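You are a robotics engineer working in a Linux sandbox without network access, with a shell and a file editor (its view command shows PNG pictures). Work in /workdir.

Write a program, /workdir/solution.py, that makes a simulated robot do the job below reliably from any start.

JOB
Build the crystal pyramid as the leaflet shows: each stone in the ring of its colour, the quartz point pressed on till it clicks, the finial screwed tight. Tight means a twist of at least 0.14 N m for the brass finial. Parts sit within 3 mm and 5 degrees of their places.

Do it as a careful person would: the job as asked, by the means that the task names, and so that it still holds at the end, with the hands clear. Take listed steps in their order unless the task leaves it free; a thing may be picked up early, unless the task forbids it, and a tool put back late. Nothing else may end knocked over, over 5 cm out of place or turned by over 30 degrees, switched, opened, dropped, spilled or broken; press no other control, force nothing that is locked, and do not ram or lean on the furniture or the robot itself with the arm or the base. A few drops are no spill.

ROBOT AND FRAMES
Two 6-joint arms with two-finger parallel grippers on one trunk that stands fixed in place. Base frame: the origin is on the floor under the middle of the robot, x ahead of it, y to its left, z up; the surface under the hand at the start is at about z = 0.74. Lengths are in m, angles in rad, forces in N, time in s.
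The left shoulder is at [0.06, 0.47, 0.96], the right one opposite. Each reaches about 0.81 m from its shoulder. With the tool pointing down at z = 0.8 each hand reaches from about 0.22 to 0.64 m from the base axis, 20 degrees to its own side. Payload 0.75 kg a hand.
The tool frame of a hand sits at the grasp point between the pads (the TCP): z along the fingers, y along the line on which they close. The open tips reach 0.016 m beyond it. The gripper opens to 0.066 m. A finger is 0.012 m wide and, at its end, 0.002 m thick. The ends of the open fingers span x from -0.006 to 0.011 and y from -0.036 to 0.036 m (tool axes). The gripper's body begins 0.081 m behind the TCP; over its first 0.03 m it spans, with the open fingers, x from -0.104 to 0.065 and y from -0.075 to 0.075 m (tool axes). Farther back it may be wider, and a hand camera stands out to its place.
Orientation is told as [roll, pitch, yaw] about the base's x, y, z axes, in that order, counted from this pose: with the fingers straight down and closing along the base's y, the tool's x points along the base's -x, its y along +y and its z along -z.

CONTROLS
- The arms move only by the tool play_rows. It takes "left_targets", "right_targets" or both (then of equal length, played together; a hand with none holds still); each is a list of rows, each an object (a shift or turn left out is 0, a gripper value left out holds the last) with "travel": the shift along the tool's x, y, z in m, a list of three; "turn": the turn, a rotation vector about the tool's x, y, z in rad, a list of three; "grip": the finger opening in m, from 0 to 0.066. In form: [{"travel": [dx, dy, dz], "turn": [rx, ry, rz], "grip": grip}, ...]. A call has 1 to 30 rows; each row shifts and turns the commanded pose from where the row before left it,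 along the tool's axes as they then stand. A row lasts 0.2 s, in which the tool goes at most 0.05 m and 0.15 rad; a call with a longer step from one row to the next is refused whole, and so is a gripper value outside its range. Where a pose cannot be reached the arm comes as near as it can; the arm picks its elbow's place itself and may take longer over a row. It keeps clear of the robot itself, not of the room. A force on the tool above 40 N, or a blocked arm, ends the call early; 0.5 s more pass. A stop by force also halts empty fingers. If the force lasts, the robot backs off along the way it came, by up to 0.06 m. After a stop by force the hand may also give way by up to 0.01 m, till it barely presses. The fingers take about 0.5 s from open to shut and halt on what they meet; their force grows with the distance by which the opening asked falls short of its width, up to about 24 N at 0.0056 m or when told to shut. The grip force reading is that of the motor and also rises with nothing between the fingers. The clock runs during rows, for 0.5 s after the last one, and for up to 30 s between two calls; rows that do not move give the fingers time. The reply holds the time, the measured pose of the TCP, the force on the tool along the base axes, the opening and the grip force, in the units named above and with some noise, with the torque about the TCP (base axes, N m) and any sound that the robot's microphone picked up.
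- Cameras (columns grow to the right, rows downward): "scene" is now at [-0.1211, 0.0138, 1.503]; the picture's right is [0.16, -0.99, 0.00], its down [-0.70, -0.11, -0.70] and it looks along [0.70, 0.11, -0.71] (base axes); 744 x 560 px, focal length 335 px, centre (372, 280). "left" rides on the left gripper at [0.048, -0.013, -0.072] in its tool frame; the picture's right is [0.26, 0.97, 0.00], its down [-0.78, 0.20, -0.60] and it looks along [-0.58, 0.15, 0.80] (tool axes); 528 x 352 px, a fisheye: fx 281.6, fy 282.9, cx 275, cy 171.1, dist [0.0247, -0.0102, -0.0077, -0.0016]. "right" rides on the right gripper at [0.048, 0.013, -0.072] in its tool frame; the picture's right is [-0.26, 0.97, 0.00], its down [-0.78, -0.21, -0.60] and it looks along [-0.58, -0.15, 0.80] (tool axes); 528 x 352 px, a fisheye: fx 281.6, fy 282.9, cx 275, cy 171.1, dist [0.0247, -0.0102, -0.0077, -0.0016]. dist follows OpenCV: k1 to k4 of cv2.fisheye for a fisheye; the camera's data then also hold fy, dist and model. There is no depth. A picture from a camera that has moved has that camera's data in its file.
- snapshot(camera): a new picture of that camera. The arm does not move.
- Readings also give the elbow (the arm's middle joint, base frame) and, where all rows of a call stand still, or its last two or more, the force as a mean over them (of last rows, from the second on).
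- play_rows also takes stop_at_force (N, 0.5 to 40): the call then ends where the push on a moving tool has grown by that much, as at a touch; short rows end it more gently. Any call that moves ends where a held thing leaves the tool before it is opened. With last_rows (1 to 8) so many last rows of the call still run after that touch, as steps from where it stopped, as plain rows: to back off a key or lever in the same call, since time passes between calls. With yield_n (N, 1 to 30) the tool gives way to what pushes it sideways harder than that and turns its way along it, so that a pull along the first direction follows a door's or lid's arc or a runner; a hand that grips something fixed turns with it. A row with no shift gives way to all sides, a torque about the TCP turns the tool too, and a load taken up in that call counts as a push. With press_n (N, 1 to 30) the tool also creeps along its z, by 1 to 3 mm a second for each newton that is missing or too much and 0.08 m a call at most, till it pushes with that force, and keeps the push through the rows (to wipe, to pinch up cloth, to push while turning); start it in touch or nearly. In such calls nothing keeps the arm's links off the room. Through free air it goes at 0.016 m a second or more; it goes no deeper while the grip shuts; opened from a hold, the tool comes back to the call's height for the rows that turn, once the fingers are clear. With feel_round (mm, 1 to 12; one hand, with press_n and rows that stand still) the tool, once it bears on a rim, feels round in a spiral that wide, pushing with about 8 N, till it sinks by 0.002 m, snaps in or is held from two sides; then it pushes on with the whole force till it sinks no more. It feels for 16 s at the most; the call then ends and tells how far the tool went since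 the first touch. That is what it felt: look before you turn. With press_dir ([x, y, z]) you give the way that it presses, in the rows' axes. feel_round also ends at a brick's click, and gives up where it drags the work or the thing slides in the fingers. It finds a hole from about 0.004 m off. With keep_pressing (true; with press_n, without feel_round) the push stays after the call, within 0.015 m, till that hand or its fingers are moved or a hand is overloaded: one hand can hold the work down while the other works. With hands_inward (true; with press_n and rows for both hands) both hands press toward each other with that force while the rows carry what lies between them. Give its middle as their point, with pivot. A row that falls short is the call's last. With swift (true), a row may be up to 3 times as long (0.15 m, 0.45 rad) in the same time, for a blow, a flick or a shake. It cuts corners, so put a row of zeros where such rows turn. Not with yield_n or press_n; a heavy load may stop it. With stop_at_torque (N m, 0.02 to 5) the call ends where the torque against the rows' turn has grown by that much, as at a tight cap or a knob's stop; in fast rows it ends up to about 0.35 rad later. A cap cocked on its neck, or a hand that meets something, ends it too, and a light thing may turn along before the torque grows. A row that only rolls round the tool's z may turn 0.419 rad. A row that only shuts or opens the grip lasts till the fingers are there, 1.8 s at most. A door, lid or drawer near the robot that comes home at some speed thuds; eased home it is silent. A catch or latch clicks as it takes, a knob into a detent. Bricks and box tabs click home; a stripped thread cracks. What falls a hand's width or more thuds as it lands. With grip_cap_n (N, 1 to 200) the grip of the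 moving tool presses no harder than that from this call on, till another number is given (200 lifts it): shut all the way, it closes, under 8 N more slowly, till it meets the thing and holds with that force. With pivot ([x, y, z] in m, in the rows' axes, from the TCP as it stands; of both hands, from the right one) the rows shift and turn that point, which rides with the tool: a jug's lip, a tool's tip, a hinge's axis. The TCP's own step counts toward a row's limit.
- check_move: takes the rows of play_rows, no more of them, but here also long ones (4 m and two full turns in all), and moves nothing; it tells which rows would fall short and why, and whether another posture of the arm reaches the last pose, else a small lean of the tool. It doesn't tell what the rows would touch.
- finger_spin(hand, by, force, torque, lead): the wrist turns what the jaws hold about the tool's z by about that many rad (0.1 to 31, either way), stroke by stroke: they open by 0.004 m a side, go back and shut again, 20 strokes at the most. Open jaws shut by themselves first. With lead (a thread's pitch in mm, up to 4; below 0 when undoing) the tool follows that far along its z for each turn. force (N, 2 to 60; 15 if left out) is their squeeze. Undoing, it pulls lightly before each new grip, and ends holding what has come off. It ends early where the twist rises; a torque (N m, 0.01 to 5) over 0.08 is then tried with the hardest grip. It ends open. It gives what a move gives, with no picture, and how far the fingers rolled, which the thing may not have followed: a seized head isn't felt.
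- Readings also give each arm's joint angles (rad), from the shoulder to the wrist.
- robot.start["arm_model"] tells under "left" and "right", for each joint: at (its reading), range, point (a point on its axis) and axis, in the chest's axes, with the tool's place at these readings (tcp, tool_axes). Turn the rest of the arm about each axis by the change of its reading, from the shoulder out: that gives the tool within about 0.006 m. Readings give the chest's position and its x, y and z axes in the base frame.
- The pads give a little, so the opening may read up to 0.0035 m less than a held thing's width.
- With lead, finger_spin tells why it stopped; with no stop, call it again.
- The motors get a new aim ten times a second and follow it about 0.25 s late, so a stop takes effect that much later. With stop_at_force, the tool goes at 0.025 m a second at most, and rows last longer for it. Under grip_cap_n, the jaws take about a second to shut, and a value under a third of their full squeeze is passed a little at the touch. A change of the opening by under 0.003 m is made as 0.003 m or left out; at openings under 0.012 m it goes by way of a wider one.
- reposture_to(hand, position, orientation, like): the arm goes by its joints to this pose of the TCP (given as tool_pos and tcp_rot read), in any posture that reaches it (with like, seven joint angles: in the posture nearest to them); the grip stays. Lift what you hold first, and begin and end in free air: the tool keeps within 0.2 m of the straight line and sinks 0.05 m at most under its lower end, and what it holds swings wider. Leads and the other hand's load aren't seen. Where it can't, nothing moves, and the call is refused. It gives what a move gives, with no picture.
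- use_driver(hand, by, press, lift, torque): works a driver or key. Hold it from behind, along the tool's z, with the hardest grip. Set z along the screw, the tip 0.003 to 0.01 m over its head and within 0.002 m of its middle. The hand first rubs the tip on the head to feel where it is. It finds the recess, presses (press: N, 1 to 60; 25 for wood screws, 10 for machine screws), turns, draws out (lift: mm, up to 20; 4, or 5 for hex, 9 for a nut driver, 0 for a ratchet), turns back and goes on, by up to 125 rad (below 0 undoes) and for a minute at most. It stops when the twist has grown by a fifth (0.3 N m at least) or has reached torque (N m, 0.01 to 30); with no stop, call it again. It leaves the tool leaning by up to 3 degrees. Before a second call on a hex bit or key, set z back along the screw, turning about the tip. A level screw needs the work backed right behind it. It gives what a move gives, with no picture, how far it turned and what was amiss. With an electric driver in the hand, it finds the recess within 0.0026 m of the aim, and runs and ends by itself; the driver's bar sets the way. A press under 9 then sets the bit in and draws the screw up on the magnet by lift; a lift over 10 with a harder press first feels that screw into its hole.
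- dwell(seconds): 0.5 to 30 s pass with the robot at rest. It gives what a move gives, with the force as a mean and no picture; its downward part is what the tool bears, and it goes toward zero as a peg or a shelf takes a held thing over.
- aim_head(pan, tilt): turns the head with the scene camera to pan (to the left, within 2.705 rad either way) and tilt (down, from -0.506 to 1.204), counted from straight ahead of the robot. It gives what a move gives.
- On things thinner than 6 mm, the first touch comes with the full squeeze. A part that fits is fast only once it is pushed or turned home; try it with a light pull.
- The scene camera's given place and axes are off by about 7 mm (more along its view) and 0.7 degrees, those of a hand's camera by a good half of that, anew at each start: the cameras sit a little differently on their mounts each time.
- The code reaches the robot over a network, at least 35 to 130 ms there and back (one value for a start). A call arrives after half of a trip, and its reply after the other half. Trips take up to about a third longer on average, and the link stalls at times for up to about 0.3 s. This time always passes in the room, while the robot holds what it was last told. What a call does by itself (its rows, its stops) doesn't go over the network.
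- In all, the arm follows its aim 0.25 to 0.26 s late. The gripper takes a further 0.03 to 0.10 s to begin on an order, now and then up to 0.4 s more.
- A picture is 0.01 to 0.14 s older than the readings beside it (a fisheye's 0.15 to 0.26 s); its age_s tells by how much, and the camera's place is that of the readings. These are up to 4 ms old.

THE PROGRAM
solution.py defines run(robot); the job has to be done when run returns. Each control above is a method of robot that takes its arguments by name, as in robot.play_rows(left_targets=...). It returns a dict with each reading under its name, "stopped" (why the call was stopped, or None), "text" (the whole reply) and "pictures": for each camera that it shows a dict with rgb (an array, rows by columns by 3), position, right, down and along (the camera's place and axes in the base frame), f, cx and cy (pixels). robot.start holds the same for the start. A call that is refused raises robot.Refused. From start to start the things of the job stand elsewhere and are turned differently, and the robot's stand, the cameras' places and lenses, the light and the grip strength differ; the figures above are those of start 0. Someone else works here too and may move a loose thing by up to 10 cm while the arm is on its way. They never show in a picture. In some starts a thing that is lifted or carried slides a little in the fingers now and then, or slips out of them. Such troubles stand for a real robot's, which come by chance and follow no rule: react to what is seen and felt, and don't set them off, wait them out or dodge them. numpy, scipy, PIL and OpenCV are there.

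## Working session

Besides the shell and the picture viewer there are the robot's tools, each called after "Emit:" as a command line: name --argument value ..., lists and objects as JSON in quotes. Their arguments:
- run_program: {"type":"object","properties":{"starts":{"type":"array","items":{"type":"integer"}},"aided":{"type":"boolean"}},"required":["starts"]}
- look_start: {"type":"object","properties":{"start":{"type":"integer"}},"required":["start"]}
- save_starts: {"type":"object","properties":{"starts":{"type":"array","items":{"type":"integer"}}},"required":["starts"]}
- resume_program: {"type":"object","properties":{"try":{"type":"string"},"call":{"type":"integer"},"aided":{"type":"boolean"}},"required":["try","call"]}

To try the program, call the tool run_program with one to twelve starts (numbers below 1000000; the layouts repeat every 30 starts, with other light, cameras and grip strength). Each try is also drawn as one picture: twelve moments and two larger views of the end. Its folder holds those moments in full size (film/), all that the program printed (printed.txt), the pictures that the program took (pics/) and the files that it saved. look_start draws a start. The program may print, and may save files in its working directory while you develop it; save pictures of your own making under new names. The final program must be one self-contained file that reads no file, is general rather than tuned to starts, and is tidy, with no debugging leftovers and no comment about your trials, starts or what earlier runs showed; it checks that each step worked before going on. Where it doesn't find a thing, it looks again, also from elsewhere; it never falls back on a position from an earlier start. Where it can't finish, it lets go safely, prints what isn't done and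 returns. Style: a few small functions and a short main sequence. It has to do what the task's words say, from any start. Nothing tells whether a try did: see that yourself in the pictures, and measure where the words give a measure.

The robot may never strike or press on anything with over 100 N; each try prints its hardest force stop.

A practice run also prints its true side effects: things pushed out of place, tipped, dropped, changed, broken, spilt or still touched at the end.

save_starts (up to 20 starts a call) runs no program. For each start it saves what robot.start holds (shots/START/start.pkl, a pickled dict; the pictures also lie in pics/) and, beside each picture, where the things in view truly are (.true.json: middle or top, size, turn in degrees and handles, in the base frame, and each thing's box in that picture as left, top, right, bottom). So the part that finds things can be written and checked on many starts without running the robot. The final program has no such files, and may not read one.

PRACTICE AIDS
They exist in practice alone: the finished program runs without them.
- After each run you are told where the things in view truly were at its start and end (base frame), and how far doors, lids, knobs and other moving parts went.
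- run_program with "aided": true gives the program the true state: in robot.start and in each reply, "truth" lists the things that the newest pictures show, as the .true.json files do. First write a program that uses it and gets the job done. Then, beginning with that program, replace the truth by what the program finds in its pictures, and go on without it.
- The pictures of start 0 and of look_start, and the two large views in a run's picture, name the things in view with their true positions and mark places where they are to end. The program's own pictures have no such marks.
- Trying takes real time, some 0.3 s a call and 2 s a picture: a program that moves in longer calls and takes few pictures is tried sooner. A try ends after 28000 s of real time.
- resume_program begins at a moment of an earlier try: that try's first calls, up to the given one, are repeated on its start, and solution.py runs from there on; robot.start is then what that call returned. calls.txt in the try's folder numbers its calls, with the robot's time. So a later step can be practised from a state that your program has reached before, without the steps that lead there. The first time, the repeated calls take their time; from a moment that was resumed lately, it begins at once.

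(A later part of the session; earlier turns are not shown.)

```bash
cd /workdir && cat src/a_poses.py src/b_shapes.py src/c_kit.py
```

```text
"""Builds the crystal pyramid.

Lengths are in metres unless a table says millimetres; poses are 4x4 matrices in the base frame.
"""
import collections
import copy
import itertools

import cv2
import numpy as np
from numpy.linalg import inv, norm
from scipy.optimize import least_squares
from scipy.spatial import KDTree
from scipy.spatial.transform import Rotation

TABLE = 0.74
MM = 0.001
DOWN = np.diag([-1.0, 1, -1, 1])


class Trouble(Exception):
    """A step did not work."""


# ---------------------------------------------------------------------------------------------- poses

def frame(place=(0, 0, 0), turn=(0, 0, 0)):
    pose = np.eye(4)
    pose[:3, :3] = cv2.Rodrigues(np.array(turn, float))[0]
    pose[:3, 3] = place
    return pose


def yawed(angle, place=(0, 0, 0)):
    return frame(place, (0, 0, angle))


def pitched(angle, place=(0, 0, 0)):
    return frame(place, (0, angle, 0))


def pointing(azimuth, tilt, place=(0, 0, 0)):
    """A tool pose whose camera faces the azimuth, with the fingers tilted from straight down towards it."""
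    return yawed(azimuth, place) @ pitched(-tilt) @ DOWN


def raised(pose, height):
    return frame((0, 0, height)) @ pose


def screw(pose):
    """The shift and the rotation vector of a pose, as six numbers."""
    return np.r_[pose[:3, 3], Rotation.from_matrix(pose[:3, :3]).as_rotvec()]


def between(start, end, step):
    """Poses along the straight way from start to end, a step or less apart."""
    change = screw(inv(start) @ end)
    count = int(max(norm(change[:3]), 0.15 * norm(change[3:])) / step) + 1
    return [start @ frame(change[:3] * k / count, change[3:] * k / count) for k in range(1, count + 1)]


def carry(pose, points):
    return points @ pose[:3, :3].T + pose[:3, 3]


def unit(vectors):
    return vectors / np.maximum(norm(vectors, axis=-1, keepdims=True), 1e-12)


def heading(vector):
    return np.arctan2(vector[1], vector[0])


def turns(count, span=2 * np.pi):
    return [yawed(span * k / count) for k in range(count)]


def ring(radius, count):
    angles = (np.arange(count) + 0.5) * 2 * np.pi / count
    return radius * np.c_[np.cos(angles), np.sin(angles), np.zeros(count)]


def fourfold(x, y, z=0.0):
    return [carry(turn, np.array([x, y, z])) for turn in turns(4)]


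# ---------------------------------------------------------------------------------------------- shapes

class Shape:
    """A rigid thing, given in millimetres: cone frusta, and edges and colours on its flat faces."""

    def __init__(self, solids=(), marks=(), spots=(), slab=None):
        self.colours = [solid[0] for solid in solids]
        self.solids = np.array([np.r_[a, b, ra, rb] for _, a, b, ra, rb in solids]).reshape(-1, 8) * MM
        self.marks = np.concatenate([np.zeros((0, 6)), *marks]) * MM
        self.rims = np.concatenate([np.zeros((0, 6)), *map(rim_edges, self.solids)])
        self.skin = np.concatenate([np.zeros((0, 3)), *map(skin_points, self.solids)])
        self.spots = [(colour, np.array(place) * MM) for colour, place in spots]
        self.blocks = [] if slab is None else [box_planes(*slab[:4], 0, slab[4]) * (1, 1, 1, MM)]
        if slab is not None:
            self.skin = np.r_[self.skin, block_points(*np.array(slab) * MM)]
        if not spots:
            self.spots = [(colour, place) for colour, solid in zip(self.colours, self.solids) for place in core_points(solid)]

    def hides(self, eye, rays, margin):
        return meets_solids(self.solids, eye, rays, margin) | meets_blocks(self.blocks, eye, rays)


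def lathe(colour, profile, at=(0, 0)):
    """Frusta through a list of (height, radius)."""
    return [(colour, (*at[:2], z0), (*at[:2], z1), r0, r1) for (z0, r0), (z1, r1) in zip(profile, profile[1:]) if z1 > z0]


def dome(height, radius, start=0.0):
    return [(height + radius * np.sin(a), radius * np.cos(a)) for a in np.arange(start, np.pi / 2 + 0.01, np.pi / 12)]


def circle(centre, radius, count=20):
    """Edge samples: rows of place and direction."""
    around = ring(1.0, count)
    return np.c_[centre + radius * around, np.cross((0, 0, 1), around)]


def polygon(corners, count=24):
    steps = np.linspace(0.04, 0.96, count)[:, None]
    return np.concatenate([np.c_[a + steps * (b - a), np.tile(unit(b - a), (count, 1))]
                           for a, b in zip(np.array(corners, float), np.roll(corners, -1, 0))])


def axes_of(solid):
    axis = unit(solid[3:6] - solid[:3])
    across = unit(np.cross(axis, (0, 1, 0) if abs(axis[2]) > 0.9 else (0, 0, 1)))
    return np.array([across, np.cross(axis, across), axis])


def rim_edges(solid):
    axes = axes_of(solid)
    rims = [(end, circle(0, radius, int(radius / 0.0003) + 1)) for end, radius in ((solid[:3], solid[6]), (solid[3:6], solid[7]))]
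    return np.concatenate([np.c_[end + rim[:, :3] @ axes, rim[:, 3:] @ axes] for end, rim in rims])


def sections(solid, spacing):
    count = int(norm(solid[3:6] - solid[:3]) / spacing) + 1
    for share in (np.arange(count) + 0.5) / count:
        yield solid[:3] + share * (solid[3:6] - solid[:3]), solid[6] + share * (solid[7] - solid[6])


def skin_points(solid):
    return np.concatenate([middle + ring(radius, 5 + int(radius / 0.0015)) @ axes_of(solid) for middle, radius in sections(solid, 0.005)])


def core_points(solid):
    return np.concatenate([middle + ring(0.7 * radius, int(radius / 0.002)) @ axes_of(solid) if radius > 0.007 else middle[None]
                           for middle, radius in sections(solid, 0.012)])


def slab_points(x0, x1, y0, y1, top, spacing=0.007):
    xs, ys = np.meshgrid(*[np.linspace(a, b, int((b - a) / spacing) + 2) for a, b in ((x0, x1), (y0, y1))])
    return np.c_[xs.ravel(), ys.ravel(), np.full(xs.size, top)]


def block_points(x0, x1, y0, y1, top):
    lid = slab_points(x0, x1, y0, y1, top)
    rim = lid[np.isin(lid[:, 0], (x0, x1)) | np.isin(lid[:, 1], (y0, y1))]
    return np.concatenate([lid] + [rim * (1, 1, share) for share in (0.1, 0.4, 0.7)])


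def meets_solids(solids, eye, rays, margin=0.0):
    """Tells which of the stretches from eye to eye + ray pass through a frustum."""
    span = solids[:, 3:6] - solids[:, :3]
    length, axis, start = norm(span, axis=1), unit(span), eye - solids[:, :3]
    slope = (solids[:, 7] - solids[:, 6]) / length
    height, rise = (start * axis).sum(1), rays @ axis.T + 1e-12
    radius = solids[:, 6] + slope * height + margin
    a = (rays * rays).sum(1)[:, None] - rise ** 2 * (1 + slope ** 2)
    b = rays @ start.T - rise * (height + slope * radius)
    c = (start * start).sum(1) - height ** 2 - radius ** 2
    ends = (-margin - height) / rise, (length + margin - height) / rise
    first, last = np.maximum(np.minimum(*ends), 0), np.minimum(np.maximum(*ends), 1)
    nearest = np.clip(-b / (a + 1e-15), first, last)
    inside = np.min([(a * t + 2 * b) * t + c for t in (first, last, nearest)], 0) < 0
    return (inside & (first < last)).any(1)


def side_edges(solid, eye):
    """The two lines along which a frustum's outline runs, seen from the eye."""
    axes, span = axes_of(solid), solid[3:6] - solid[:3]
    x, y, z = axes @ (eye - solid[:3])
    touch = (solid[6] + (solid[7] - solid[6]) / norm(span) * z) / max(np.hypot(x, y), 1e-9)
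    if abs(touch) >= 1:
        return np.zeros((0, 6))
    angles = np.arctan2(y, x) + np.array([1, -1]) * np.arccos(touch)
    out = np.c_[np.cos(angles), np.sin(angles)] @ axes[:2]
    return np.concatenate([np.c_[middle + radius * out, unit(span + (solid[7] - solid[6]) * out)]
                           for middle, radius in sections(solid, 0.002)])


def box_planes(x0, x1, y0, y1, z0, z1):
    """A box as rows of outward normal and offset, in millimetres."""
    return np.c_[np.r_[-np.eye(3), np.eye(3)], [-x0, -y0, -z0, x1, y1, z1]]


HAND_BOXES = [(-21, 21, -76, 76, -112, -81), (-32, 32, -40, 40, -260, -81), (20, 66, -30, 30, -102, -69), (-106, -20, -35, 35, -150, -100)]
HAND_CORNERS = np.array([corner for box in HAND_BOXES for corner in itertools.product(box[:2], box[2:4], box[4:])]) * MM


def hand_blocks(opening):
    """The hand as convex blocks in the tool frame; the first four are the fingers."""
    blocks = []
    for side in (1, -1):
        inner = (0, -1, -0.1, -1.3)
        wedge = [inner, (-1, 0, 0.365, 7.4), (1, 0, 0.39, 11.6), (0, 1, 0.47, 10.4), *box_planes(-25, 30, -1, 26, -81, 17)]
        knuckle = [inner, (1, 0, 0.9, 0), *box_planes(-20, 30.5, 0, 26, -81, -24)]
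        for planes in (np.array(wedge, float), np.array(knuckle, float)):
            planes[:, 3] += planes[:, 1] * opening / 2 / MM
            blocks.append(planes * (1, side, 1, 1))
    blocks += [box_planes(*box) for box in HAND_BOXES]
    return [planes * (1, 1, 1, MM) / norm(planes[:, :3], axis=1, keepdims=True) for planes in blocks]


def meets_blocks(blocks, eye, rays, margin=0.0):
    """Tells which of the stretches from eye to eye + ray pass through a convex block."""
    met = np.zeros(len(rays), bool)
    for planes in blocks:
        rate = rays @ planes[:, :3].T + 1e-12
        crossing = (planes[:, 3] + margin - planes[:, :3] @ eye) / rate
        met |= np.where(rate < 0, crossing, 0).max(1).clip(0) < np.where(rate > 0, crossing, 1).min(1).clip(None, 1)
    return met


def gaps_to_blocks(blocks, points):
    return np.min([(points @ planes[:, :3].T - planes[:, 3]).max(1) for planes in blocks], 0)


# ---------------------------------------------------------------------------------------------- the kit

STONES = ('blue', 'pink', 'purple', 'green')
POCKETS, INNER, CORNERS = fourfold(60, 0, 26), fourfold(40, 40, 26), fourfold(72, 72, 26)
CENTRE = np.array([0, 0, 26.0])
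HOLE_DEPTH, POCKET_DEPTH = 16, 8
RACK_SLOTS = [(0, 0, 6)] + [(0, 40 * k + 40, 6) for k in range(4)] + [(-44, 40 * k + 20, 6) for k in range(4)]


def post(length):
    return [(0, 6), (length, 6), (length, 3.5), (length + 8, 3.5), (length + 13, 1.5)]


def square_frame(places, bar_height, bar_radius, more=()):
    """Four eyes joined by bars."""
    eyes = [solid for place in places for solid in lathe('copper', [(0, 7.6), (12, 7.6)], place)]
    ends = [np.array([x, y, bar_height]) for x, y, _ in places]
    bars = [('copper', a + 7 * unit(b - a), b - 7 * unit(b - a), bar_radius, bar_radius) for a, b in zip(ends, np.roll(ends, 1, 0))]
    return Shape(eyes + bars + list(more), [circle(np.array([x, y, 12]), 4.9, 14) for x, y, _ in places])


def tube(colour, height, radius):
    return Shape(lathe(colour, [(0, radius), (height, radius)]), [circle(np.array([0, 0, height]), 6.6, 16)])


PLINTH = Shape(
    marks=[polygon(fourfold(92, 92, 26))] + [circle(place, 6.55, 16) for place in [CENTRE, *INNER, *CORNERS]]
    + [circle(place, radius) for place in POCKETS for radius in (11.2, 15.2)],
    spots=[('walnut', place) for x, y in ((84, 84), (84, 55), (84, -55), (84, 20), (84, -20), (32, 0)) for place in fourfold(x, y, 26)]
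    + [(colour, place + 13.2 * out) for colour, place in zip(STONES, POCKETS) for out in ring(1, 6)],
    slab=(-92, 92, -92, 92, 26))
RACK = Shape(marks=[polygon([(-62, -24, 18), (22, -24, 18), (22, 190, 18), (-62, 190, 18)])], slab=(-62, 22, -24, 190, 18))
FULL_RACK = Shape([solid for slot, top in zip(RACK_SLOTS, [66] + [106] * 4 + [56] * 4)
                   for solid in lathe('brass' if top == 66 else 'copper', [(18, 6), (top, 6)], slot)],
                  [RACK.marks / MM], slab=(-62, 22, -24, 190, 18))
SPINDLE = Shape(lathe('brass', [(0, 6), (60, 6)]))
DISC, COIL = tube('black', 10, 24.9), tube('copper', 24, 9.4)
QUARTZ = Shape(lathe('brass', [(0, 9.5), (12, 9.5)]) + lathe('white', [(12, 9), (33.4, 9), (46.3, 0.3)]))
TALL_POST, SHORT_POST = Shape(lathe('copper', post(100))), Shape(lathe('copper', post(50)))
STONE = {colour: Shape(lathe(colour, [(0, 8.6), (6, 9.8)] + dome(21.4, 9.8))) for colour in STONES}
TIE = square_frame(CORNERS, 6, 2.7)
PYRAMID = square_frame(INNER, 8, 2, [('copper', a, b, 3, 3) for a, b in zip(fourfold(34, 34, 8), fourfold(5, 5, 58))]
                       + lathe('copper', [(53, 9), (65, 9)]) + lathe('brass', [(65, 2.9), (76, 2.9)]))
FINIAL = Shape(lathe('brass', [(0, 7.9), (3, 10.8), (7, 13.1), (11, 13.8), (15, 13.7), (19, 12.5), (23, 9.8), (27.5, 0.5)]))

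PAD = frame((0.0018, 0, 0.012))
TILTS = np.radians([-45, -30, -20, -10, 0, 10, 20, 30, 40, 50, 60])


class Part:
    """A thing of the job: how it can be gripped, where on the plinth it belongs, and where it is.

    In millimetres: pinch is the point between the pads, width what they grip, seat the place on the plinth,
    and depth the way from where the part meets its mate to its seat. It looks the same after 1 / order of a turn.
    """

    def __init__(self, name, shape, pinch=(0, 0, 0), width=0, seat=(0, 0, 0), depth=0, order=24, tilts=TILTS):
        self.name, self.shape, self.order = name, shape, order
        self.pinch, self.width, self.seat, self.depth = np.array(pinch) * MM, width * MM, frame(np.array(seat) * MM), depth * MM
        self.grips = [pointing(azimuth, tilt, self.pinch) @ inv(PAD) for azimuth in ((0, np.pi) if pinch[1] else (0,)) for tilt in tilts]
        self.stances = turns(1) if order > 4 else turns(48) if shape.blocks else turns(24, np.pi / 2)
        self.pose, self.fitted, self.shunned = None, False, []

    @property
    def skin(self):
        return carry(self.pose, self.shape.skin)


def kit():
    """The parts in the leaflet's order."""
    foot, sunk = 26 - HOLE_DEPTH, np.array([0, 0, HOLE_DEPTH])
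    return [Part('spindle', SPINDLE, (0, 0, 30), 12, CENTRE - sunk, HOLE_DEPTH),
            Part('disc', DISC, (0, 0, 7.5), 50, CENTRE, foot + 34),
            Part('coil', COIL, (0, 0, 13), 18.8, (0, 0, 36), foot + 24),
            Part('quartz point', QUARTZ, (0, 0, 18), 16.5, (0, 0, 60), foot),
            *(Part('tall post', TALL_POST, (0, 0, 36), 12, hole - sunk, HOLE_DEPTH) for hole in INNER),
            *(Part(colour + ' stone', STONE[colour], (0, 0, 18), 19.6, pocket - (0, 0, POCKET_DEPTH), POCKET_DEPTH)
              for colour, pocket in zip(STONES, POCKETS)),
            *(Part('short post', SHORT_POST, (0, 0, 32), 12, hole - sunk, HOLE_DEPTH) for hole in CORNERS),
            Part('tie frame', TIE, (0, 72, 7.5), 5.4, (0, 0, foot + 50), 13, order=4),
            Part('pyramid frame', PYRAMID, (0, 0, 61), 18, (0, 0, foot + 100), 13, order=4),
            Part('finial', FINIAL, (0, 0, 14), 27.6, (0, 0, foot + 165), 11, tilts=[0])]
```

```bash
cd /workdir && cat src/d_vision.py src/e_survey.py
```

```text
# ---------------------------------------------------------------------------------------------- pictures

# Colour classes against the mat: mean and spread of log(red / blue), log(red * blue / green ** 2) and log(brightness).
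PALETTE = [
    ('mat', 0.00, 0.00, -0.03, 0.04, 0.025, 0.14), ('mat', 0.05, 0.00, -0.45, 0.07, 0.035, 0.25),
    ('wood', 0.34, -0.03, 0.15, 0.05, 0.03, 0.10), ('wood', 0.49, -0.03, -0.15, 0.09, 0.035, 0.18),
    ('walnut', 0.44, 0.15, -0.52, 0.10, 0.04, 0.14), ('walnut', 0.40, 0.12, -1.10, 0.15, 0.06, 0.35),
    ('black', 0.00, 0.10, -1.40, 0.16, 0.08, 0.45), ('white', -0.04, 0.12, 0.05, 0.05, 0.03, 0.25),
    ('copper', 0.50, 0.12, -0.10, 0.16, 0.05, 0.20), ('copper', 0.76, 0.16, -0.41, 0.11, 0.04, 0.20),
    ('copper', 1.00, 0.11, -0.62, 0.16, 0.06, 0.25),
    ('brass', 0.64, -0.29, 0.00, 0.18, 0.10, 0.22), ('brass', 1.12, -0.53, -0.42, 0.18, 0.08, 0.22),
    ('blue', -0.88, 0.39, -1.08, 0.18, 0.06, 0.32), ('blue', -0.59, 0.48, -0.62, 0.16, 0.07, 0.18),
    ('pink', 0.25, 0.56, -0.10, 0.07, 0.09, 0.28), ('purple', -0.22, 0.98, -0.60, 0.09, 0.14, 0.30),
    ('green', -0.13, -0.58, -0.40, 0.10, 0.12, 0.15), ('green', -0.27, -0.88, -0.92, 0.09, 0.12, 0.28),
]
# From afar, thin copper and the wound disc blend into other browns.
BLENDS = {'copper': ('copper', 'walnut'), 'black': ('black', 'copper', 'walnut')}
CLASSES = list(dict.fromkeys(row[0] for row in PALETTE))


def sample(image, pixels):
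    flat = pixels.reshape(-1, 2).astype('f4')
    padded = np.resize(flat, (len(flat) // 512 + 1, 512, 2))
    values = cv2.remap(image, padded, None, cv2.INTER_LINEAR, borderMode=cv2.BORDER_REPLICATE)
    return values.reshape(-1, *image.shape[2:])[:len(flat)].reshape(*pixels.shape[:-1], *image.shape[2:])


class Picture:
    """A picture with its lens and its camera's pose; a hand's picture also knows where the fingers are."""

    def __init__(self, data, pose, mount=None, opening=0.0):
        self.rgb, self.pose, self.mount = data['rgb'], pose, mount
        self.focal = np.array([data['f'], data.get('fy', data['f'])])
        self.centre = np.array([data['cx'], data['cy']])
        self.fisheye = np.r_[np.array(data['dist'])[::-1], 1] if mount is not None else None
        self.circle = 1.02 * data['f'] if mount is not None else np.inf
        self.fingers = hand_blocks(opening)[:4] if mount is not None else []
        self.light = cv2.GaussianBlur((self.rgb.astype('f4') / 128) ** 2.2, (0, 0), 0.7)
        self.likeness = None

    def project(self, points):
        local = carry(inv(self.pose), points)
        if self.fisheye is None:
            return self.centre + self.focal * local[..., :2] / np.maximum(local[..., 2:], 0.01)
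        angle = np.minimum(np.arctan2(norm(local[..., :2], axis=-1), local[..., 2]), 1.35)[..., None]
        return self.centre + self.focal * unit(local[..., :2]) * angle * np.polyval(self.fisheye, angle ** 2)

    def shows(self, points, others=(), margin=0.001):
        """Tells which points lie in the picture, clear of the fingers and of other things."""
        pixels, eye = self.project(points), self.pose[:3, 3]
        seen = (pixels > 4).all(1) & (pixels < np.array(self.rgb.shape[1::-1]) - 5).all(1) & (norm(pixels - self.centre, axis=1) < self.circle)
        if self.fingers:
            to_tool = self.mount @ inv(self.pose)
            seen[seen] = ~meets_blocks(self.fingers, self.mount[:3, 3], (points[seen] - eye) @ to_tool[:3, :3].T, margin)
        rays = points - eye - 0.002 * unit(points - eye)
        for thing in others:
            seen[seen] = ~thing.shape.hides(carry(inv(thing.pose), eye), rays[seen] @ thing.pose[:3, :3], margin)
        return seen

    def clear_pixels(self):
        """The pixels that lie inside the lens's circle and clear of the fingers, as ones."""
        height, width = self.rgb.shape[:2]
        if self.fisheye is None:
            return np.ones((height, width), 'f4')
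        spots = (np.mgrid[1.5:width:4, 1.5:height:4].T.reshape(-1, 2) - self.centre) / self.focal
        angles = np.linspace(0, 1.35, 50)
        angle = np.interp(norm(spots, axis=1), angles * np.polyval(self.fisheye, angles ** 2), angles)[:, None]
        clear = self.shows(carry(self.pose, 0.2 * np.c_[unit(spots) * np.sin(angle), np.cos(angle)]), margin=0.002)
        return cv2.resize(clear.reshape(-1, len(np.arange(1.5, width, 4))).astype('f4'), (width, height))

    def like(self, names):
        return self.likeness[..., [CLASSES.index(name) for name in names]].sum(2, dtype='f4') / 255

    def classify(self, mat):
        """Works out, for each pixel, how likely each colour class is."""
        logs = np.log((cv2.GaussianBlur(self.rgb.astype('f4'), (0, 0), 0.6) + 6) / (mat + 6)).astype('f4')
        traits = logs @ np.array([[1, 1, 0.5], [0, -2, 0.5], [-1, 1, 0]], 'f4')
        odds = np.zeros((*logs.shape[:2], len(CLASSES)), 'f4')
        for name, *numbers in PALETTE:
            mean, spread = np.array(numbers, 'f4').reshape(2, 3)
            odds[..., CLASSES.index(name)] += (1 + (((traits - mean) / spread) ** 2).sum(2) / 8) ** -5.5 / spread.prod() ** 0.5
        self.likeness = (255 * odds / (odds.sum(2, keepdims=True) + 1e-3)).astype('u1')


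def mat_colour(pictures):
    """The colour of the cutting mat, the least red of the large surfaces in front of the robot."""
    points = slab_points(0.33, 0.55, -0.3, 0.4, TABLE)
    colours = np.concatenate([sample(picture.rgb, picture.project(points[picture.shows(points)])) for picture in pictures]) + 6.0
    colours = colours[colours[:, 1] > 0.6 * np.median(colours[:, 1])]
    redness = np.log(colours[:, 0] / colours[:, 1])
    return np.median(colours[np.abs(redness - np.percentile(redness, 15)) < 0.035], 0) - 6


def outline(picture, shape, pose, others):
    """The visible edge samples of a thing: places, pixels, picture normals, and whether they bound its silhouette."""
    eye = carry(inv(pose), picture.pose[:3, 3])
    edges = np.concatenate([shape.rims, *(side_edges(solid, eye) for solid in shape.solids)])
    step = unit(np.cross(edges[:, :3] - eye, edges[:, 3:]))
    hit = [meets_solids(shape.solids, eye, 3 * (edges[:, :3] + sign * 1e-4 * step - eye)) for sign in (1, -1)]
    edges[hit[0], 3:] *= -1
    marks = shape.marks[~meets_solids(shape.solids, eye, 0.99 * (shape.marks[:, :3] - eye))]
    edges = np.r_[edges[hit[0] != hit[1]], marks]
    bounds = np.arange(len(edges)) < len(edges) - len(marks)
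    points = carry(pose, edges[:, :3])
    seen = picture.shows(points, others)
    points, pixels = points[seen], picture.project(points[seen])
    along = unit(picture.project(points + 1e-4 * unit(edges[seen, 3:]) @ pose[:3, :3].T) - pixels)
    return points, pixels, np.c_[-along[:, 1], along[:, 0]], bounds[seen]


def find_edges(picture, pixels, normals, radius, favour=1.0):
    """Looks along each normal for the best step in colour; gives its distance in pixels and its contrast."""
    steps = np.arange(-radius - 1, radius + 1.01, 0.5)
    line = sample(picture.light, pixels[:, None] + normals[:, None] * steps[:, None])
    slope = norm(line[:, 2:] - line[:, :-2], axis=2)
    contrast = slope / (norm(line[:, 1:-1], axis=2) + 0.15)
    steps, rows = steps[1:-1], np.arange(len(pixels))
    peak = np.pad((slope[:, 1:-1] >= slope[:, 2:]) & (slope[:, 1:-1] >= slope[:, :-2]), ((0, 0), (1, 1)))
    merit = peak * np.minimum(contrast, 0.3) * favour * np.exp(-0.5 * (steps / radius) ** 2)
    best = merit.argmax(1).clip(1, len(steps) - 2)
    a, b, c = (slope[rows, best + k] for k in (-1, 0, 1))
    return steps[best] + 0.25 * (a - c) / np.minimum(a - 2 * b + c, -1e-9), (peak * contrast)[rows, best]


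def colour_steps(picture, shape, pixels, normals, bounds, radius):
    """Along each normal, how much each place looks like the step from the thing's colours to others."""
    own = picture.like(set(shape.colours))
    steps = np.arange(-radius - 2.5, radius + 2.51, 0.5)
    line = sample(own, pixels[:, None] + normals[:, None] * steps[:, None])
    return np.where(bounds[:, None], 0.2 + line[:, :-8] * (1 - line[:, 8:]), 1)


def fit(pictures, shape, pose, spread, others=(), radii=(6, 4, 3, 2, 2), about=np.eye(4)):
    """Lays a thing's edges on those in the pictures, letting it shift and turn by some spread about a frame of its own.

    Gives the pose, the share of its edges that were found, and the information matrix of the pictures.
    """
    back = about[:3, :3].T
    scaled = np.block([[back, back @ np.cross(about[:3, 3], np.eye(3))], [0 * back, back]]) / np.array(spread)[:, None]
    prior, stiffness = pose, scaled.T @ scaled
    for radius in radii:
        slopes, misses, contrasts = [], [], []
        for picture in pictures:
            points, pixels, normals, bounds = outline(picture, shape, pose, others)
            favour = colour_steps(picture, shape, pixels, normals, bounds, radius) if shape.colours else 1.0
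            miss, contrast = find_edges(picture, pixels, normals, radius, favour)
            shift = np.stack([((picture.project(points + 1e-6 * axis) - pixels) * normals).sum(1) / 1e-6 for axis in pose[:3, :3].T], 1)
            slopes.append(np.c_[shift, np.cross(carry(inv(pose), points), shift)])
            misses.append(miss)
            contrasts.append(contrast)
        slopes, misses, clear = np.concatenate(slopes), np.concatenate(misses), np.concatenate(contrasts) > 0.06
        change, rough = np.zeros(6), 0.00015 * norm(slopes[:, :3], axis=1)
        noise = np.hypot(0.25 * radius, rough)
        for scale in (4, 2, 1, 1, 1):
            weights = clear / (1 + ((misses - slopes @ change) / (scale * noise)) ** 2) ** 2 / (2 * noise) ** 2
            information = slopes.T @ (slopes * weights[:, None])
            change = np.linalg.solve(information + stiffness, slopes.T @ (weights * misses) - stiffness @ screw(inv(prior) @ pose))
        pose = pose @ frame(change[:3], change[3:])
    found = clear & (np.abs(misses - slopes @ change) < np.hypot(0.9, 3 * rough))
    return pose, found.sum() / (len(found) + 8), information


def colour_match(pictures, shape, pose, others=()):
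    """How much the pictures show a thing's own colours where it should be."""
    total, count = 0.0, 0.5
    for picture, colour in itertools.product(pictures, {colour for colour, _ in shape.spots}):
        points = carry(pose, np.array([place for own, place in shape.spots if own == colour]))
        likeness = sample(picture.like(BLENDS.get(colour, (colour,))), picture.project(points[picture.shows(points, others)]))
        total, count = total + likeness.sum(), count + len(likeness)
    return total / count


class Survey:
    """The colours that several pictures show over a patch of the table, layer by layer."""
    CELL = 0.002

    def __init__(self, pictures, low, high, known=()):
        counts = np.ceil((np.array(high) - low) / self.CELL / 4).astype(int)
        self.grid = low + self.CELL * np.indices(4 * counts).transpose(1, 2, 0)
        self.coarse = self.grid[::4, ::4] + 1.5 * self.CELL
        self.views, self.layers = [(picture, self.cover(picture, known)) for picture in pictures], {}

    @staticmethod
    def cover(picture, known):
        """The pixels of a picture that neither the fingers nor a known thing hide."""
        free = picture.clear_pixels()
        if len(known):
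            sizes = 0.005 * picture.focal[0] / norm(known - picture.pose[:3, 3], axis=1)
            for (u, v), size in zip(picture.project(known).round().astype(int).tolist(), np.ceil(sizes).astype(int).tolist()):
                cv2.circle(free, (u, v), size, 0, -1)
        return free

    def layer(self, level, names):
        """At one height, the mean likeness to some colour classes, and where anything was seen."""
        if (level, names) not in self.layers:
            points = np.dstack([self.coarse, np.full(self.coarse.shape[:2], TABLE + 0.005 * level)])
            total = np.zeros(self.grid.shape, 'f4')
            for picture, free in self.views:
                where = np.dstack([picture.project(points), 1 / norm(points - picture.pose[:3, 3], axis=2)]).astype('f4')
                u, v, nearness = cv2.split(cv2.resize(where, None, fx=4, fy=4))
                total += cv2.remap(np.dstack([picture.like(names) * free, free]), u, v, cv2.INTER_LINEAR) * nearness[..., None]
            self.layers[level, names] = total / (total[..., 1:] + 1)
        return self.layers[level, names]

    def gather(self, probes, doubt):
        """For each cell, the mean likeness at probes (classes, place) set about it; unseen ones count against it by the doubt."""
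        sums = np.zeros(self.grid.shape, 'f4')
        for names, place in probes:
            shifts = [round(x / self.CELL) for x in place[:2]]
            target = tuple(slice(max(-k, 0), max(n - max(k, 0), 0)) for k, n in zip(shifts, sums.shape))
            source = tuple(slice(max(k, 0), max(n + min(k, 0), 0)) for k, n in zip(shifts, sums.shape))
            sums[target] += self.layer(round(place[2] / 0.005), names)[source]
        return sums[..., 0] / (sums[..., 1] + doubt * (len(probes) - sums[..., 1]))

    def search(self, shape, stances, count=1):
        """The likeliest places of a thing that rests in one of the stances, as pairs of score and pose."""
        best, choice = np.zeros(self.grid.shape[:2], 'f4'), np.zeros(self.grid.shape[:2], int)
        for number, stance in enumerate(stances):
            own = self.gather([(BLENDS.get(colour, (colour,)), carry(stance, place)) for colour, place in shape.spots], 0.8)
            around = self.gather([(('mat', 'wood'), place) for place in halo(carry(stance, shape.skin))], 0.3)
            score = cv2.GaussianBlur(own * (0.1 + around), (0, 0), 1)
            choice[score > best] = number
            best = np.maximum(best, score)
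        for _ in range(count):
            cell = np.unravel_index(best.argmax(), best.shape)
            yield best[cell], frame((*self.grid[cell], TABLE)) @ stances[choice[cell]]
            best[norm(self.grid - self.grid[cell], axis=2) < 0.025] = 0


def halo(points):
    """Places on the table just clear of the footprint of some points."""
    (x0, y0), (x1, y1) = points[:, :2].min(0) - 0.012, points[:, :2].max(0) + 0.012
    places = slab_points(x0, x1, y0, y1, 0)
    gaps = KDTree(points[:, :2]).query(places[:, :2])[0]
    places = places[(gaps > 0.006) & (gaps < 0.014)]
    return places[np.random.RandomState(0).permutation(len(places))[:28]]
```

```bash
cd /workdir && cat src/f_arm.py src/g_calib.py src/h_bench.py
```

```text
# ---------------------------------------------------------------------------------------------- the arms

ELBOW_OFFSET, UPPER_ARM, FOREARM, HAND = 0.0595, 0.3001, 0.3001, 0.1998
JOINT_LOW, JOINT_HIGH = np.array([-2.5, -1.7, 0.3, -2.9, 0.2, -3.0]), np.array([2.5, 1.2, 3.0, 2.9, 2.15, 3.0])
JOINT_PLAY = np.array([0.0014, 0.007, 0.0035, 0.0014, 0.002, 0.0014])
OPEN = 0.066
MOUNTS = {1: frame((0.0483, -0.0128, -0.0724), (-0.544, -0.4186, 1.2642)),
          -1: frame((0.0483, 0.0128, -0.0724), (-0.4487, -0.5822, 1.759))}
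# Three straight edges of a finger, in millimetres, y counted from its pad.
FINGER_EDGES = np.array([[(-1.12, -0.14, 16.85), (-21.76, 5.61, -40.06)], [(4.76, -0.15, 16.8), (-1.12, -0.14, 16.85)],
                         [(17.63, 21.29, -27.52), (7.69, -0.2, 22.19)]])


def shoulder(side):
    return np.array([0.06, 0.47 * side, 0.96])


def forward(joints, side):
    return (yawed(-side * joints[0], shoulder(side)) @ pitched(joints[1]) @ pitched(joints[2], (ELBOW_OFFSET, 0, UPPER_ARM))
            @ yawed(-side * joints[3], (0, 0, FOREARM)) @ pitched(joints[4]) @ yawed(-side * joints[5]) @ frame((0, 0, HAND)))


def inverse(pose, side):
    """The elbow-up joint angles for a tool pose; out of reach, the elbow comes out straight."""
    wrist = pose[:3, 3] - HAND * pose[:3, 2] - shoulder(side)
    upper, crook = np.hypot(ELBOW_OFFSET, UPPER_ARM), np.arctan2(ELBOW_OFFSET, UPPER_ARM)
    bend = np.arccos(np.clip((wrist @ wrist - upper ** 2 - FOREARM ** 2) / (2 * upper * FOREARM), -1, 1))
    lift = np.arctan2(norm(wrist[:2]), wrist[2]) - np.arctan2(FOREARM * np.sin(bend), upper + FOREARM * np.cos(bend))
    hand = (yawed(heading(wrist)) @ pitched(lift + bend))[:3, :3].T @ pose[:3, :3]
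    return np.array([-side * heading(wrist), lift - crook, bend + crook, -side * heading(hand[:, 2]),
                     np.arccos(np.clip(hand[2, 2], -1, 1)), -side * np.arctan2(hand[2, 1], -hand[2, 0])])


class Arm:
    """One arm: its readings, its calibration and its basic moves."""

    def __init__(self, robot, name):
        self.robot, self.name, self.side = robot, name, 1 if name == 'left' else -1
        self.offsets, self.base, self.tool, self.mount, self.mat = np.zeros(6), np.eye(4), np.eye(4), MOUNTS[self.side], None
        self.load, self.hold = None, None
        self.note(robot.start)
        self.sent, self.taut, self.adrift = self.joints, np.zeros(6), True

    def note(self, reply):
        read = frame(reply[self.name + '_tool_pos'], Rotation.from_euler('xyz', reply[self.name + '_tcp_rot']).as_rotvec())
        self.joints, self.opening, self.reply = inverse(read @ DOWN, self.side), reply[self.name + '_width'], reply
        if self.load:
            self.load.pose = self.pose @ self.hold

    @property
    def pose(self):
        return self.pose_at(self.joints)

    def pose_at(self, joints):
        return self.base @ forward(joints + self.offsets, self.side) @ self.tool

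    def joints_for(self, pose):
        return inverse(inv(self.base) @ pose @ inv(self.tool), self.side) - self.offsets

    def slack(self, pose):
        """How far the joints would be from their ends at a pose; below zero it is out of reach."""
        joints = self.joints_for(pose)
        return min((joints - JOINT_LOW).min(), (JOINT_HIGH - joints).min(), joints[2] + self.offsets[2] - JOINT_LOW[2])

    def bearing(self, place):
        return heading(place[:2] - shoulder(self.side)[:2])

    def play(self, path, grip=None, **options):
        """Sends the arm through a list of joint angles, a row each. Gives the reason if it was stopped."""
        rows, poses = [], [forward(joints, self.side) for joints in [self.sent, *path]]
        for before, after in zip(poses, poses[1:]):
            step = screw(inv(before) @ after)
            count = int(max(norm(step[:3]) / 0.048, norm(step[3:]) / 0.145)) + 1
            for k in range(count):
                travel = frame(turn=-step[3:] * k / count)[:3, :3] @ step[:3] / count
                rows.append({'travel': travel.tolist(), 'turn': (step[3:] / count).tolist()})
        if grip is not None:
            rows[0]['grip'] = float(np.clip(grip, 0, OPEN))
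        for first in range(0, len(rows), 30):
            self.note(self.robot.play_rows(**{self.name + '_targets': rows[first:first + 30]}, **options))
            stopped = self.reply['stopped'] or next((key for key in self.reply if 'out of reach' in key), None)
            if stopped:
                self.sent, self.adrift = self.joints, True
                return stopped
        self.sent, self.adrift = path[-1], self.adrift or 'press_n' in options

    def steer(self, path, **options):
        """Follows a list of tool poses from where the arm is, taking up each joint's play where it turns back."""
        goals, commands, last, command = [self.joints_for(pose) for pose in path], [], self.joints, self.sent
        for goal in goals:
            taut = np.clip(self.taut + (goal - last) / 0.002, -1, 1)
            command = command + goal - last + (taut - self.taut) * JOINT_PLAY
            commands.append(command)
            self.taut, last = taut, goal
        return self.play(commands, **options)

    def glide(self, goal, step=0.02, **options):
        """Goes in a straight line, slowing down towards the end."""
        path = between(self.pose, goal, step)
        stopped = self.steer(path[:-1] + between(([self.pose] + path)[-2], goal, max(step / 3, 0.003)), **options)
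        if stopped:
            raise Trouble(stopped)

    def settle(self, goal, tolerance=0.001):
        """Corrects the pose till the pads are within the tolerance sideways, and twice that in height."""
        for _ in range(5):
            miss = (self.pose @ PAD - goal @ PAD)[:3, 3]
            if norm(miss * (1, 1, 0.5)) < tolerance and norm(screw(inv(goal) @ self.pose)[3:]) < 0.02:
                return
            self.glide(goal, 0.004)

    def grip(self, opening):
        self.play([self.sent], opening)

    def arc(self, start, end):
        """Joint angles on the way between two sets of them, with no sag under the straight line."""
        first, last = forward(start, self.side), forward(end, self.side)
        count = int(max(norm(last[:3, 3] - first[:3, 3]) / 0.028, np.abs(end - start).max() / 0.09)) + 2
        for share in (1 - np.cos(np.pi * np.arange(1, count + 1) / count)) / 2:
            pose = forward(start + share * (end - start), self.side)
            lifted = inverse(raised(pose, max(first[2, 3] + share * (last[2, 3] - first[2, 3]) - pose[2, 3], 0)), self.side)
            yield lifted if lifted[2] > JOINT_LOW[2] else start + share * (end - start)

    def sweep(self, goal, grip=None):
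        """Moves by the joints to a pose in free air."""
        if self.slack(goal) < -0.03:
            raise Trouble('a pose is out of reach')
        end = self.joints_for(goal)
        if self.adrift:
            self.reposture(self.joints)
        self.taut = np.clip(self.taut + (end - self.sent) / 0.01, -1, 1)
        stopped = self.play(list(self.arc(self.sent, end)), grip)
        if stopped:
            raise Trouble(stopped)

    def within_reach(self, pose):
        """The pose, drawn in towards the shoulder as far as need be."""
        inward = frame(0.01 * unit(shoulder(self.side) - pose[:3, 3]) * (1, 1, 0))
        for _ in range(20):
            pose = pose if self.joints_for(pose)[2] + self.offsets[2] > JOINT_LOW[2] + 0.1 else inward @ pose
        return pose

    def reposture(self, joints):
        """Goes to some joint angles as an absolute aim, after which the commanded pose is known again."""
        pose = forward(joints, self.side)
        self.note(self.robot.reposture_to(hand=self.name, position=pose[:3, 3].tolist(), like=np.insert(joints, 2, 0).tolist(),
                                          orientation=Rotation.from_matrix((pose @ DOWN)[:3, :3]).as_euler('xyz').tolist()))
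        self.sent, self.adrift = joints, False

    def rest_pose(self):
        place = np.array([0.28, 0.47 * self.side, 1.05])
        return pointing(self.bearing(place), 0, place)

    def picture(self):
        picture = Picture(self.robot.snapshot(camera=self.name)['pictures'][self.name], self.pose @ self.mount, self.mount, self.opening)
        picture.joints = self.joints
        if self.mat is not None:
            picture.classify(self.mat)
        return picture


# ---------------------------------------------------------------------------------------------- calibration

def find_mount(arm, pictures):
    """The camera's true place on the hand, from the outline of the open fingers."""
    steps = np.linspace(0.08, 0.92, 16)[:, None]
    edges = [np.c_[(a + steps * (b - a) + (0, OPEN / 2 / MM, 0)) * (1, side, 1), np.tile(unit(b - a) * (side, 1, side), (16, 1))]
             for a, b in FINGER_EDGES for side in (1, -1)]
    fingers, blend = Shape(marks=edges), copy.copy(pictures[0])
    blend.pose, blend.fingers, blend.light = MOUNTS[arm.side], [], np.mean([picture.light for picture in pictures], 0)
    points, _, normals, _ = outline(blend, fingers, np.eye(4), ())
    shifts = np.stack(np.meshgrid(*[np.arange(-0.016, 0.0161, 0.0016)] * 3), -1).reshape(-1, 3)
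    pixels, bright = blend.project(points + shifts[:, None]), np.log(blend.light.mean(2) + 0.05)
    scores = (sample(bright, pixels + 4 * normals) - sample(bright, pixels - 4 * normals)).mean(1)
    pose, quality, _ = fit([blend], fingers, frame(shifts[scores.argmax()]), [0.005] * 3 + [0.0045] * 3, radii=(5, 3, 2, 2, 2))
    if quality < 0.5:
        raise Trouble('the fingers do not show in the hand camera')
    return inv(pose) @ MOUNTS[arm.side]


def views_of(arm, target, heights):
    """Tool poses at some heights whose camera shows the target clear of the fingers, the easiest first."""
    poses, sight = [], arm.mount[:3, :3] @ unit(np.array([0, -0.28, 1]))
    for swing, tilt, lean, height in itertools.product((-1.1, -0.6, 0, 0.6, 1.1), (0, 0.25, 0.5, 0.75), (-0.25, 0, 0.25), heights):
        pose = pointing(arm.bearing(target) + swing, tilt) @ frame(turn=(lean, 0, 0))
        eye, ray = carry(pose, arm.mount[:3, 3]), pose[:3, :3] @ sight
        pose[:3, 3] = target - eye + ray * (height + eye[2] - target[2]) / ray[2]
        if arm.slack(pose) > 0.1 and pose[0, 3] > 0.26:
            poses.append((abs(swing) + abs(tilt - 0.25) + 2 * abs(lean) + 0.2 / arm.slack(pose), pose))
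    return [pose for _, pose in sorted(poses, key=lambda pair: pair[0])]


def most_unlike(arm, poses, count):
    """Some of the poses, as unlike each other in their joint angles as can be."""
    joints, chosen = np.array([arm.joints_for(pose) * (1, 1, 1, 1, 1, 0.5) for pose in poses]), [0][:len(poses)]
    while len(chosen) < min(count, len(poses)):
        chosen.append(int(norm(joints[:, None] - joints[chosen], axis=2).min(1).argmax()))
    return [poses[k] for k in sorted(chosen, key=lambda k: joints[k, 5])]


def find_plinth(picture, guess, others=(), reach=0.09):
    """The plinth's pose as one hand picture shows it, with the share of its edges found and their information."""
    survey = Survey([picture], guess[:2, 3] - 0.13 - reach, guess[:2, 3] + 0.13 + reach)
    _, pose = next(survey.search(PLINTH, [yawed(heading(guess[:, 0]) + turn) for turn in np.arange(-0.24, 0.25, 0.06)]))
    return fit([picture], PLINTH, pose, [0.03] * 3 + [0.1] * 3, others, radii=(10, 8, 6, 4, 3, 2, 2))


def solve_offsets(arms, sightings, plinths):
    """Sets each arm's joint offsets, base and tool so that they explain all sightings, and gives the plinth poses.

    A sighting is (arm, joint angles, number of the plinth pose, plinth in the camera, information matrix).
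    """
    whiteners = [inv(np.linalg.cholesky(inv(information) + np.diag([0.0003] * 3 + [0.0018] * 3) ** 2)) for *_, information in sightings]
    own_spreads = [0.04] * 6 + [0.0015, 0.0015, 0.001] + [0.001, 0.001, 0.002, 0.003, 0.003]
    spreads = np.r_[own_spreads, own_spreads, np.tile([0.02, 0.02, 0.05], len(plinths))]
    centre = np.concatenate([np.zeros(28)] + [np.r_[pose[:2, 3], heading(pose[:, 0])] for pose in plinths])

    def adopt(numbers):
        for arm, own in zip(arms, numbers[:28].reshape(2, 14)):
            arm.offsets, arm.base, arm.tool = own[:6], frame(own[6:9]), frame(own[9:12], (*own[12:], 0))
        return [yawed(yaw, (x, y, TABLE)) for x, y, yaw in numbers[28:].reshape(-1, 3)]

    def misses(numbers):
        placed = adopt(numbers)
        errors = [screw(inv(arm.pose_at(joints) @ arm.mount @ seen) @ placed[k]) for arm, joints, k, seen, _ in sightings]
        return np.concatenate([w @ e for w, e in zip(whiteners, errors)] + [(numbers - centre) / spreads])

    rough = least_squares(misses, centre, x_scale=spreads, max_nfev=3).x
    return adopt(least_squares(misses, rough, x_scale=spreads, loss='soft_l1', f_scale=2, max_nfev=5).x)


# ---------------------------------------------------------------------------------------------- the bench

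LOW, HIGH = np.array([0.15, -0.6]), np.array([0.82, 0.68])
DECK = np.concatenate([block_points(0.1, 0.155, -0.6, 0.6, 0.15)[::3] + (0, 0, TABLE)]
                      + [ring(0.075, 24) + (0.06, 0.47 * side, z) for side in (1, -1) for z in np.arange(0.9, 1.05, 0.02)])


class Bench:
    """What is known of the table and of the things on it."""

    def __init__(self, robot):
        self.robot, self.arms = robot, [Arm(robot, 'left'), Arm(robot, 'right')]
        self.plinth, self.rack, self.parts = Part('plinth', PLINTH, (0, 81.6, 24), 20.8, order=4), Part('rack', RACK, order=1), kit()
        self.clutter, self.mat, self.head_error = DECK, None, np.eye(4)
        self.sightings, self.plinth_poses = [], []

    def things(self, *but):
        return [thing for thing in (self.plinth, self.rack, *self.parts) if thing.pose is not None and thing not in but]

    def obstacles(self, *but):
        return [self.clutter] + [thing.skin for thing in self.things(*but)]

    def known(self, *but):
        return np.concatenate([np.zeros((0, 3))] + self.obstacles(*but)[1:])

    def set_plinth(self, pose):
        self.plinth.pose = upright(pose)
        for part in self.parts:
            if part.fitted:
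                part.pose = self.plinth.pose @ part.seat

    def head_picture(self):
        data = self.robot.snapshot(camera='scene')['pictures']['scene']
        axes = Rotation.from_matrix(np.array([data['right'], data['down'], data['along']]).T)
        picture = Picture(data, self.head_error @ frame(data['position'], axes.as_rotvec()))
        picture.classify(mat_colour([picture]))
        return picture

    def map_table(self, pictures):
        """Finds the mat, and takes whatever hides the wood beside or behind it as a heap to keep clear of."""
        survey = Survey(pictures, LOW, HIGH, self.known())
        mat, wood, places = survey.layer(0, ('mat',)), survey.layer(0, ('wood',)), survey.grid
        middle = (np.abs(places - (0.44, 0.05)) < (0.1, 0.33))[..., ::-1]
        (x0, x1), (y0, y1) = (longest_run((mat * middle[..., k:k + 1]).sum(1 - k) @ (1, -0.6)) * survey.CELL + LOW[k] for k in (0, 1))
        self.mat = np.array([(x0, y0), (x1, y0), (x1, y1), (x0, y1)])
        outside = (places[..., 0] > x0 + 0.05) & ((places < (x0, y0)) | (places > (x1, y1))).any(2)
        hidden = cv2.morphologyEx((outside & (wood @ (1, -0.2) < 0)).astype('u1'), cv2.MORPH_OPEN, np.ones((5, 5)))
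        depth = cv2.distanceTransform(cv2.morphologyEx(hidden, cv2.MORPH_CLOSE, np.ones((15, 15))), cv2.DIST_L2, 3) * survey.CELL
        heap = np.dstack([places, TABLE + np.minimum(3 * depth, 0.2)])[::4, ::4]
        self.clutter = np.r_[DECK, heap[(depth[::4, ::4] > 0) & (depth[::4, ::4] < 0.1)]]

    def find(self, part, pictures, low=LOW, high=HIGH, stances=None, shape=None):
        """Searches a patch of the table for a thing. Gives the weight of the evidence and the pose."""
        shape, others, found = shape or part.shape, self.things(part), []
        for score, rough in Survey(pictures, low, high, self.known(part)).search(shape, stances or part.stances, 4):
            if not found or score > 0.7 * found[0][2]:
                pose, quality, _ = fit(pictures, shape, rough, spread_of(part, rough), others, (8, 6, 4, 3, 2, 2))
                found.append((quality * colour_match(pictures, shape, pose, others) * min(score / 0.4, 1), pose, score))
        return max(found, key=lambda entry: entry[0])[:2]

    def spot(self, part, picture):
        """Brings a resting part's pose up to date from a close picture, or forgets it if the part is not about."""
        others, place = self.things(part), part.pose[:2, 3]
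        pose, quality, _ = fit([picture], part.shape, part.pose, spread_of(part, part.pose), others, (12, 8, 6, 4, 3, 2, 2))
        evidence = quality * colour_match([picture], part.shape, pose, others)
        if evidence < 0.45:
            nearby = self.find(part, [picture], place - 0.15, place + 0.15)
            evidence, pose = max((evidence, pose), nearby, key=lambda pair: pair[0])
        part.pose = pose if evidence > 0.3 else None
        if part.pose is None:
            raise Trouble(f'the {part.name} is not where it was')

    def spot_plinth(self, picture):
        """The plinth's pose as a close picture shows it, which takes up what is left of the arm's error there."""
        others, spread = self.things(self.plinth), [0.003, 0.003, 0.001, 0.004, 0.004, 0.02]
        pose, quality, _ = fit([picture], PLINTH, self.plinth.pose, spread, others, (10, 6, 4, 3, 2, 2))
        if quality < 0.55:
            raise Trouble('the plinth is not where it was')
        self.set_plinth(pose)
        return pose


def longest_run(values):
    """The first and last index of the stretch with the greatest sum."""
    sums = np.cumsum(values)
    last = (sums - np.minimum.accumulate(sums)).argmax()
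    return np.array([sums[:last + 1].argmin(), last])


def upright(pose):
    return yawed(heading(pose[:, 0]), (*pose[:2, 3], TABLE))


def spread_of(part, pose):
    """How far a resting part may be from a pose, along and about its own axes."""
    if pose[2, 2] < 0.7:
        return [0.001, 0.01, 0.01, 0.2, 0.01, 0.001]
    lean = 0.05 if part.width == 0.012 else 0.002
    return [0.01, 0.01, 0.001, lean, lean, 0.001 if part.order > 4 else 0.1]


class Floor:
    """How far each place on the table is from some obstacles and from a line a little outside the mat."""
    CELL = 0.003

    def __init__(self, mat, clouds):
        self.free = np.zeros(((HIGH - LOW) / self.CELL).astype(int), 'u1')
        corners = np.array(self.cells(mat))[::-1].T.astype('i4')
        cv2.polylines(cv2.fillConvexPoly(self.free, corners, 1), [corners], True, 1, int(0.04 / self.CELL))
        self.free[self.cells(np.concatenate(clouds))] = 0
        self.gaps = cv2.distanceTransform(self.free, cv2.DIST_L2, 3) * self.CELL

    def cells(self, points):
        cells = np.clip(np.round((points[..., :2] - LOW) / self.CELL).astype(int), 0, np.array(self.free.shape) - 1)
        return cells[..., 0], cells[..., 1]

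    def room(self, places, points):
        """For each place, the least gap of some points set about it."""
        return self.gaps[self.cells(places[:, None, :2] + points[:, :2])].min(1)
```

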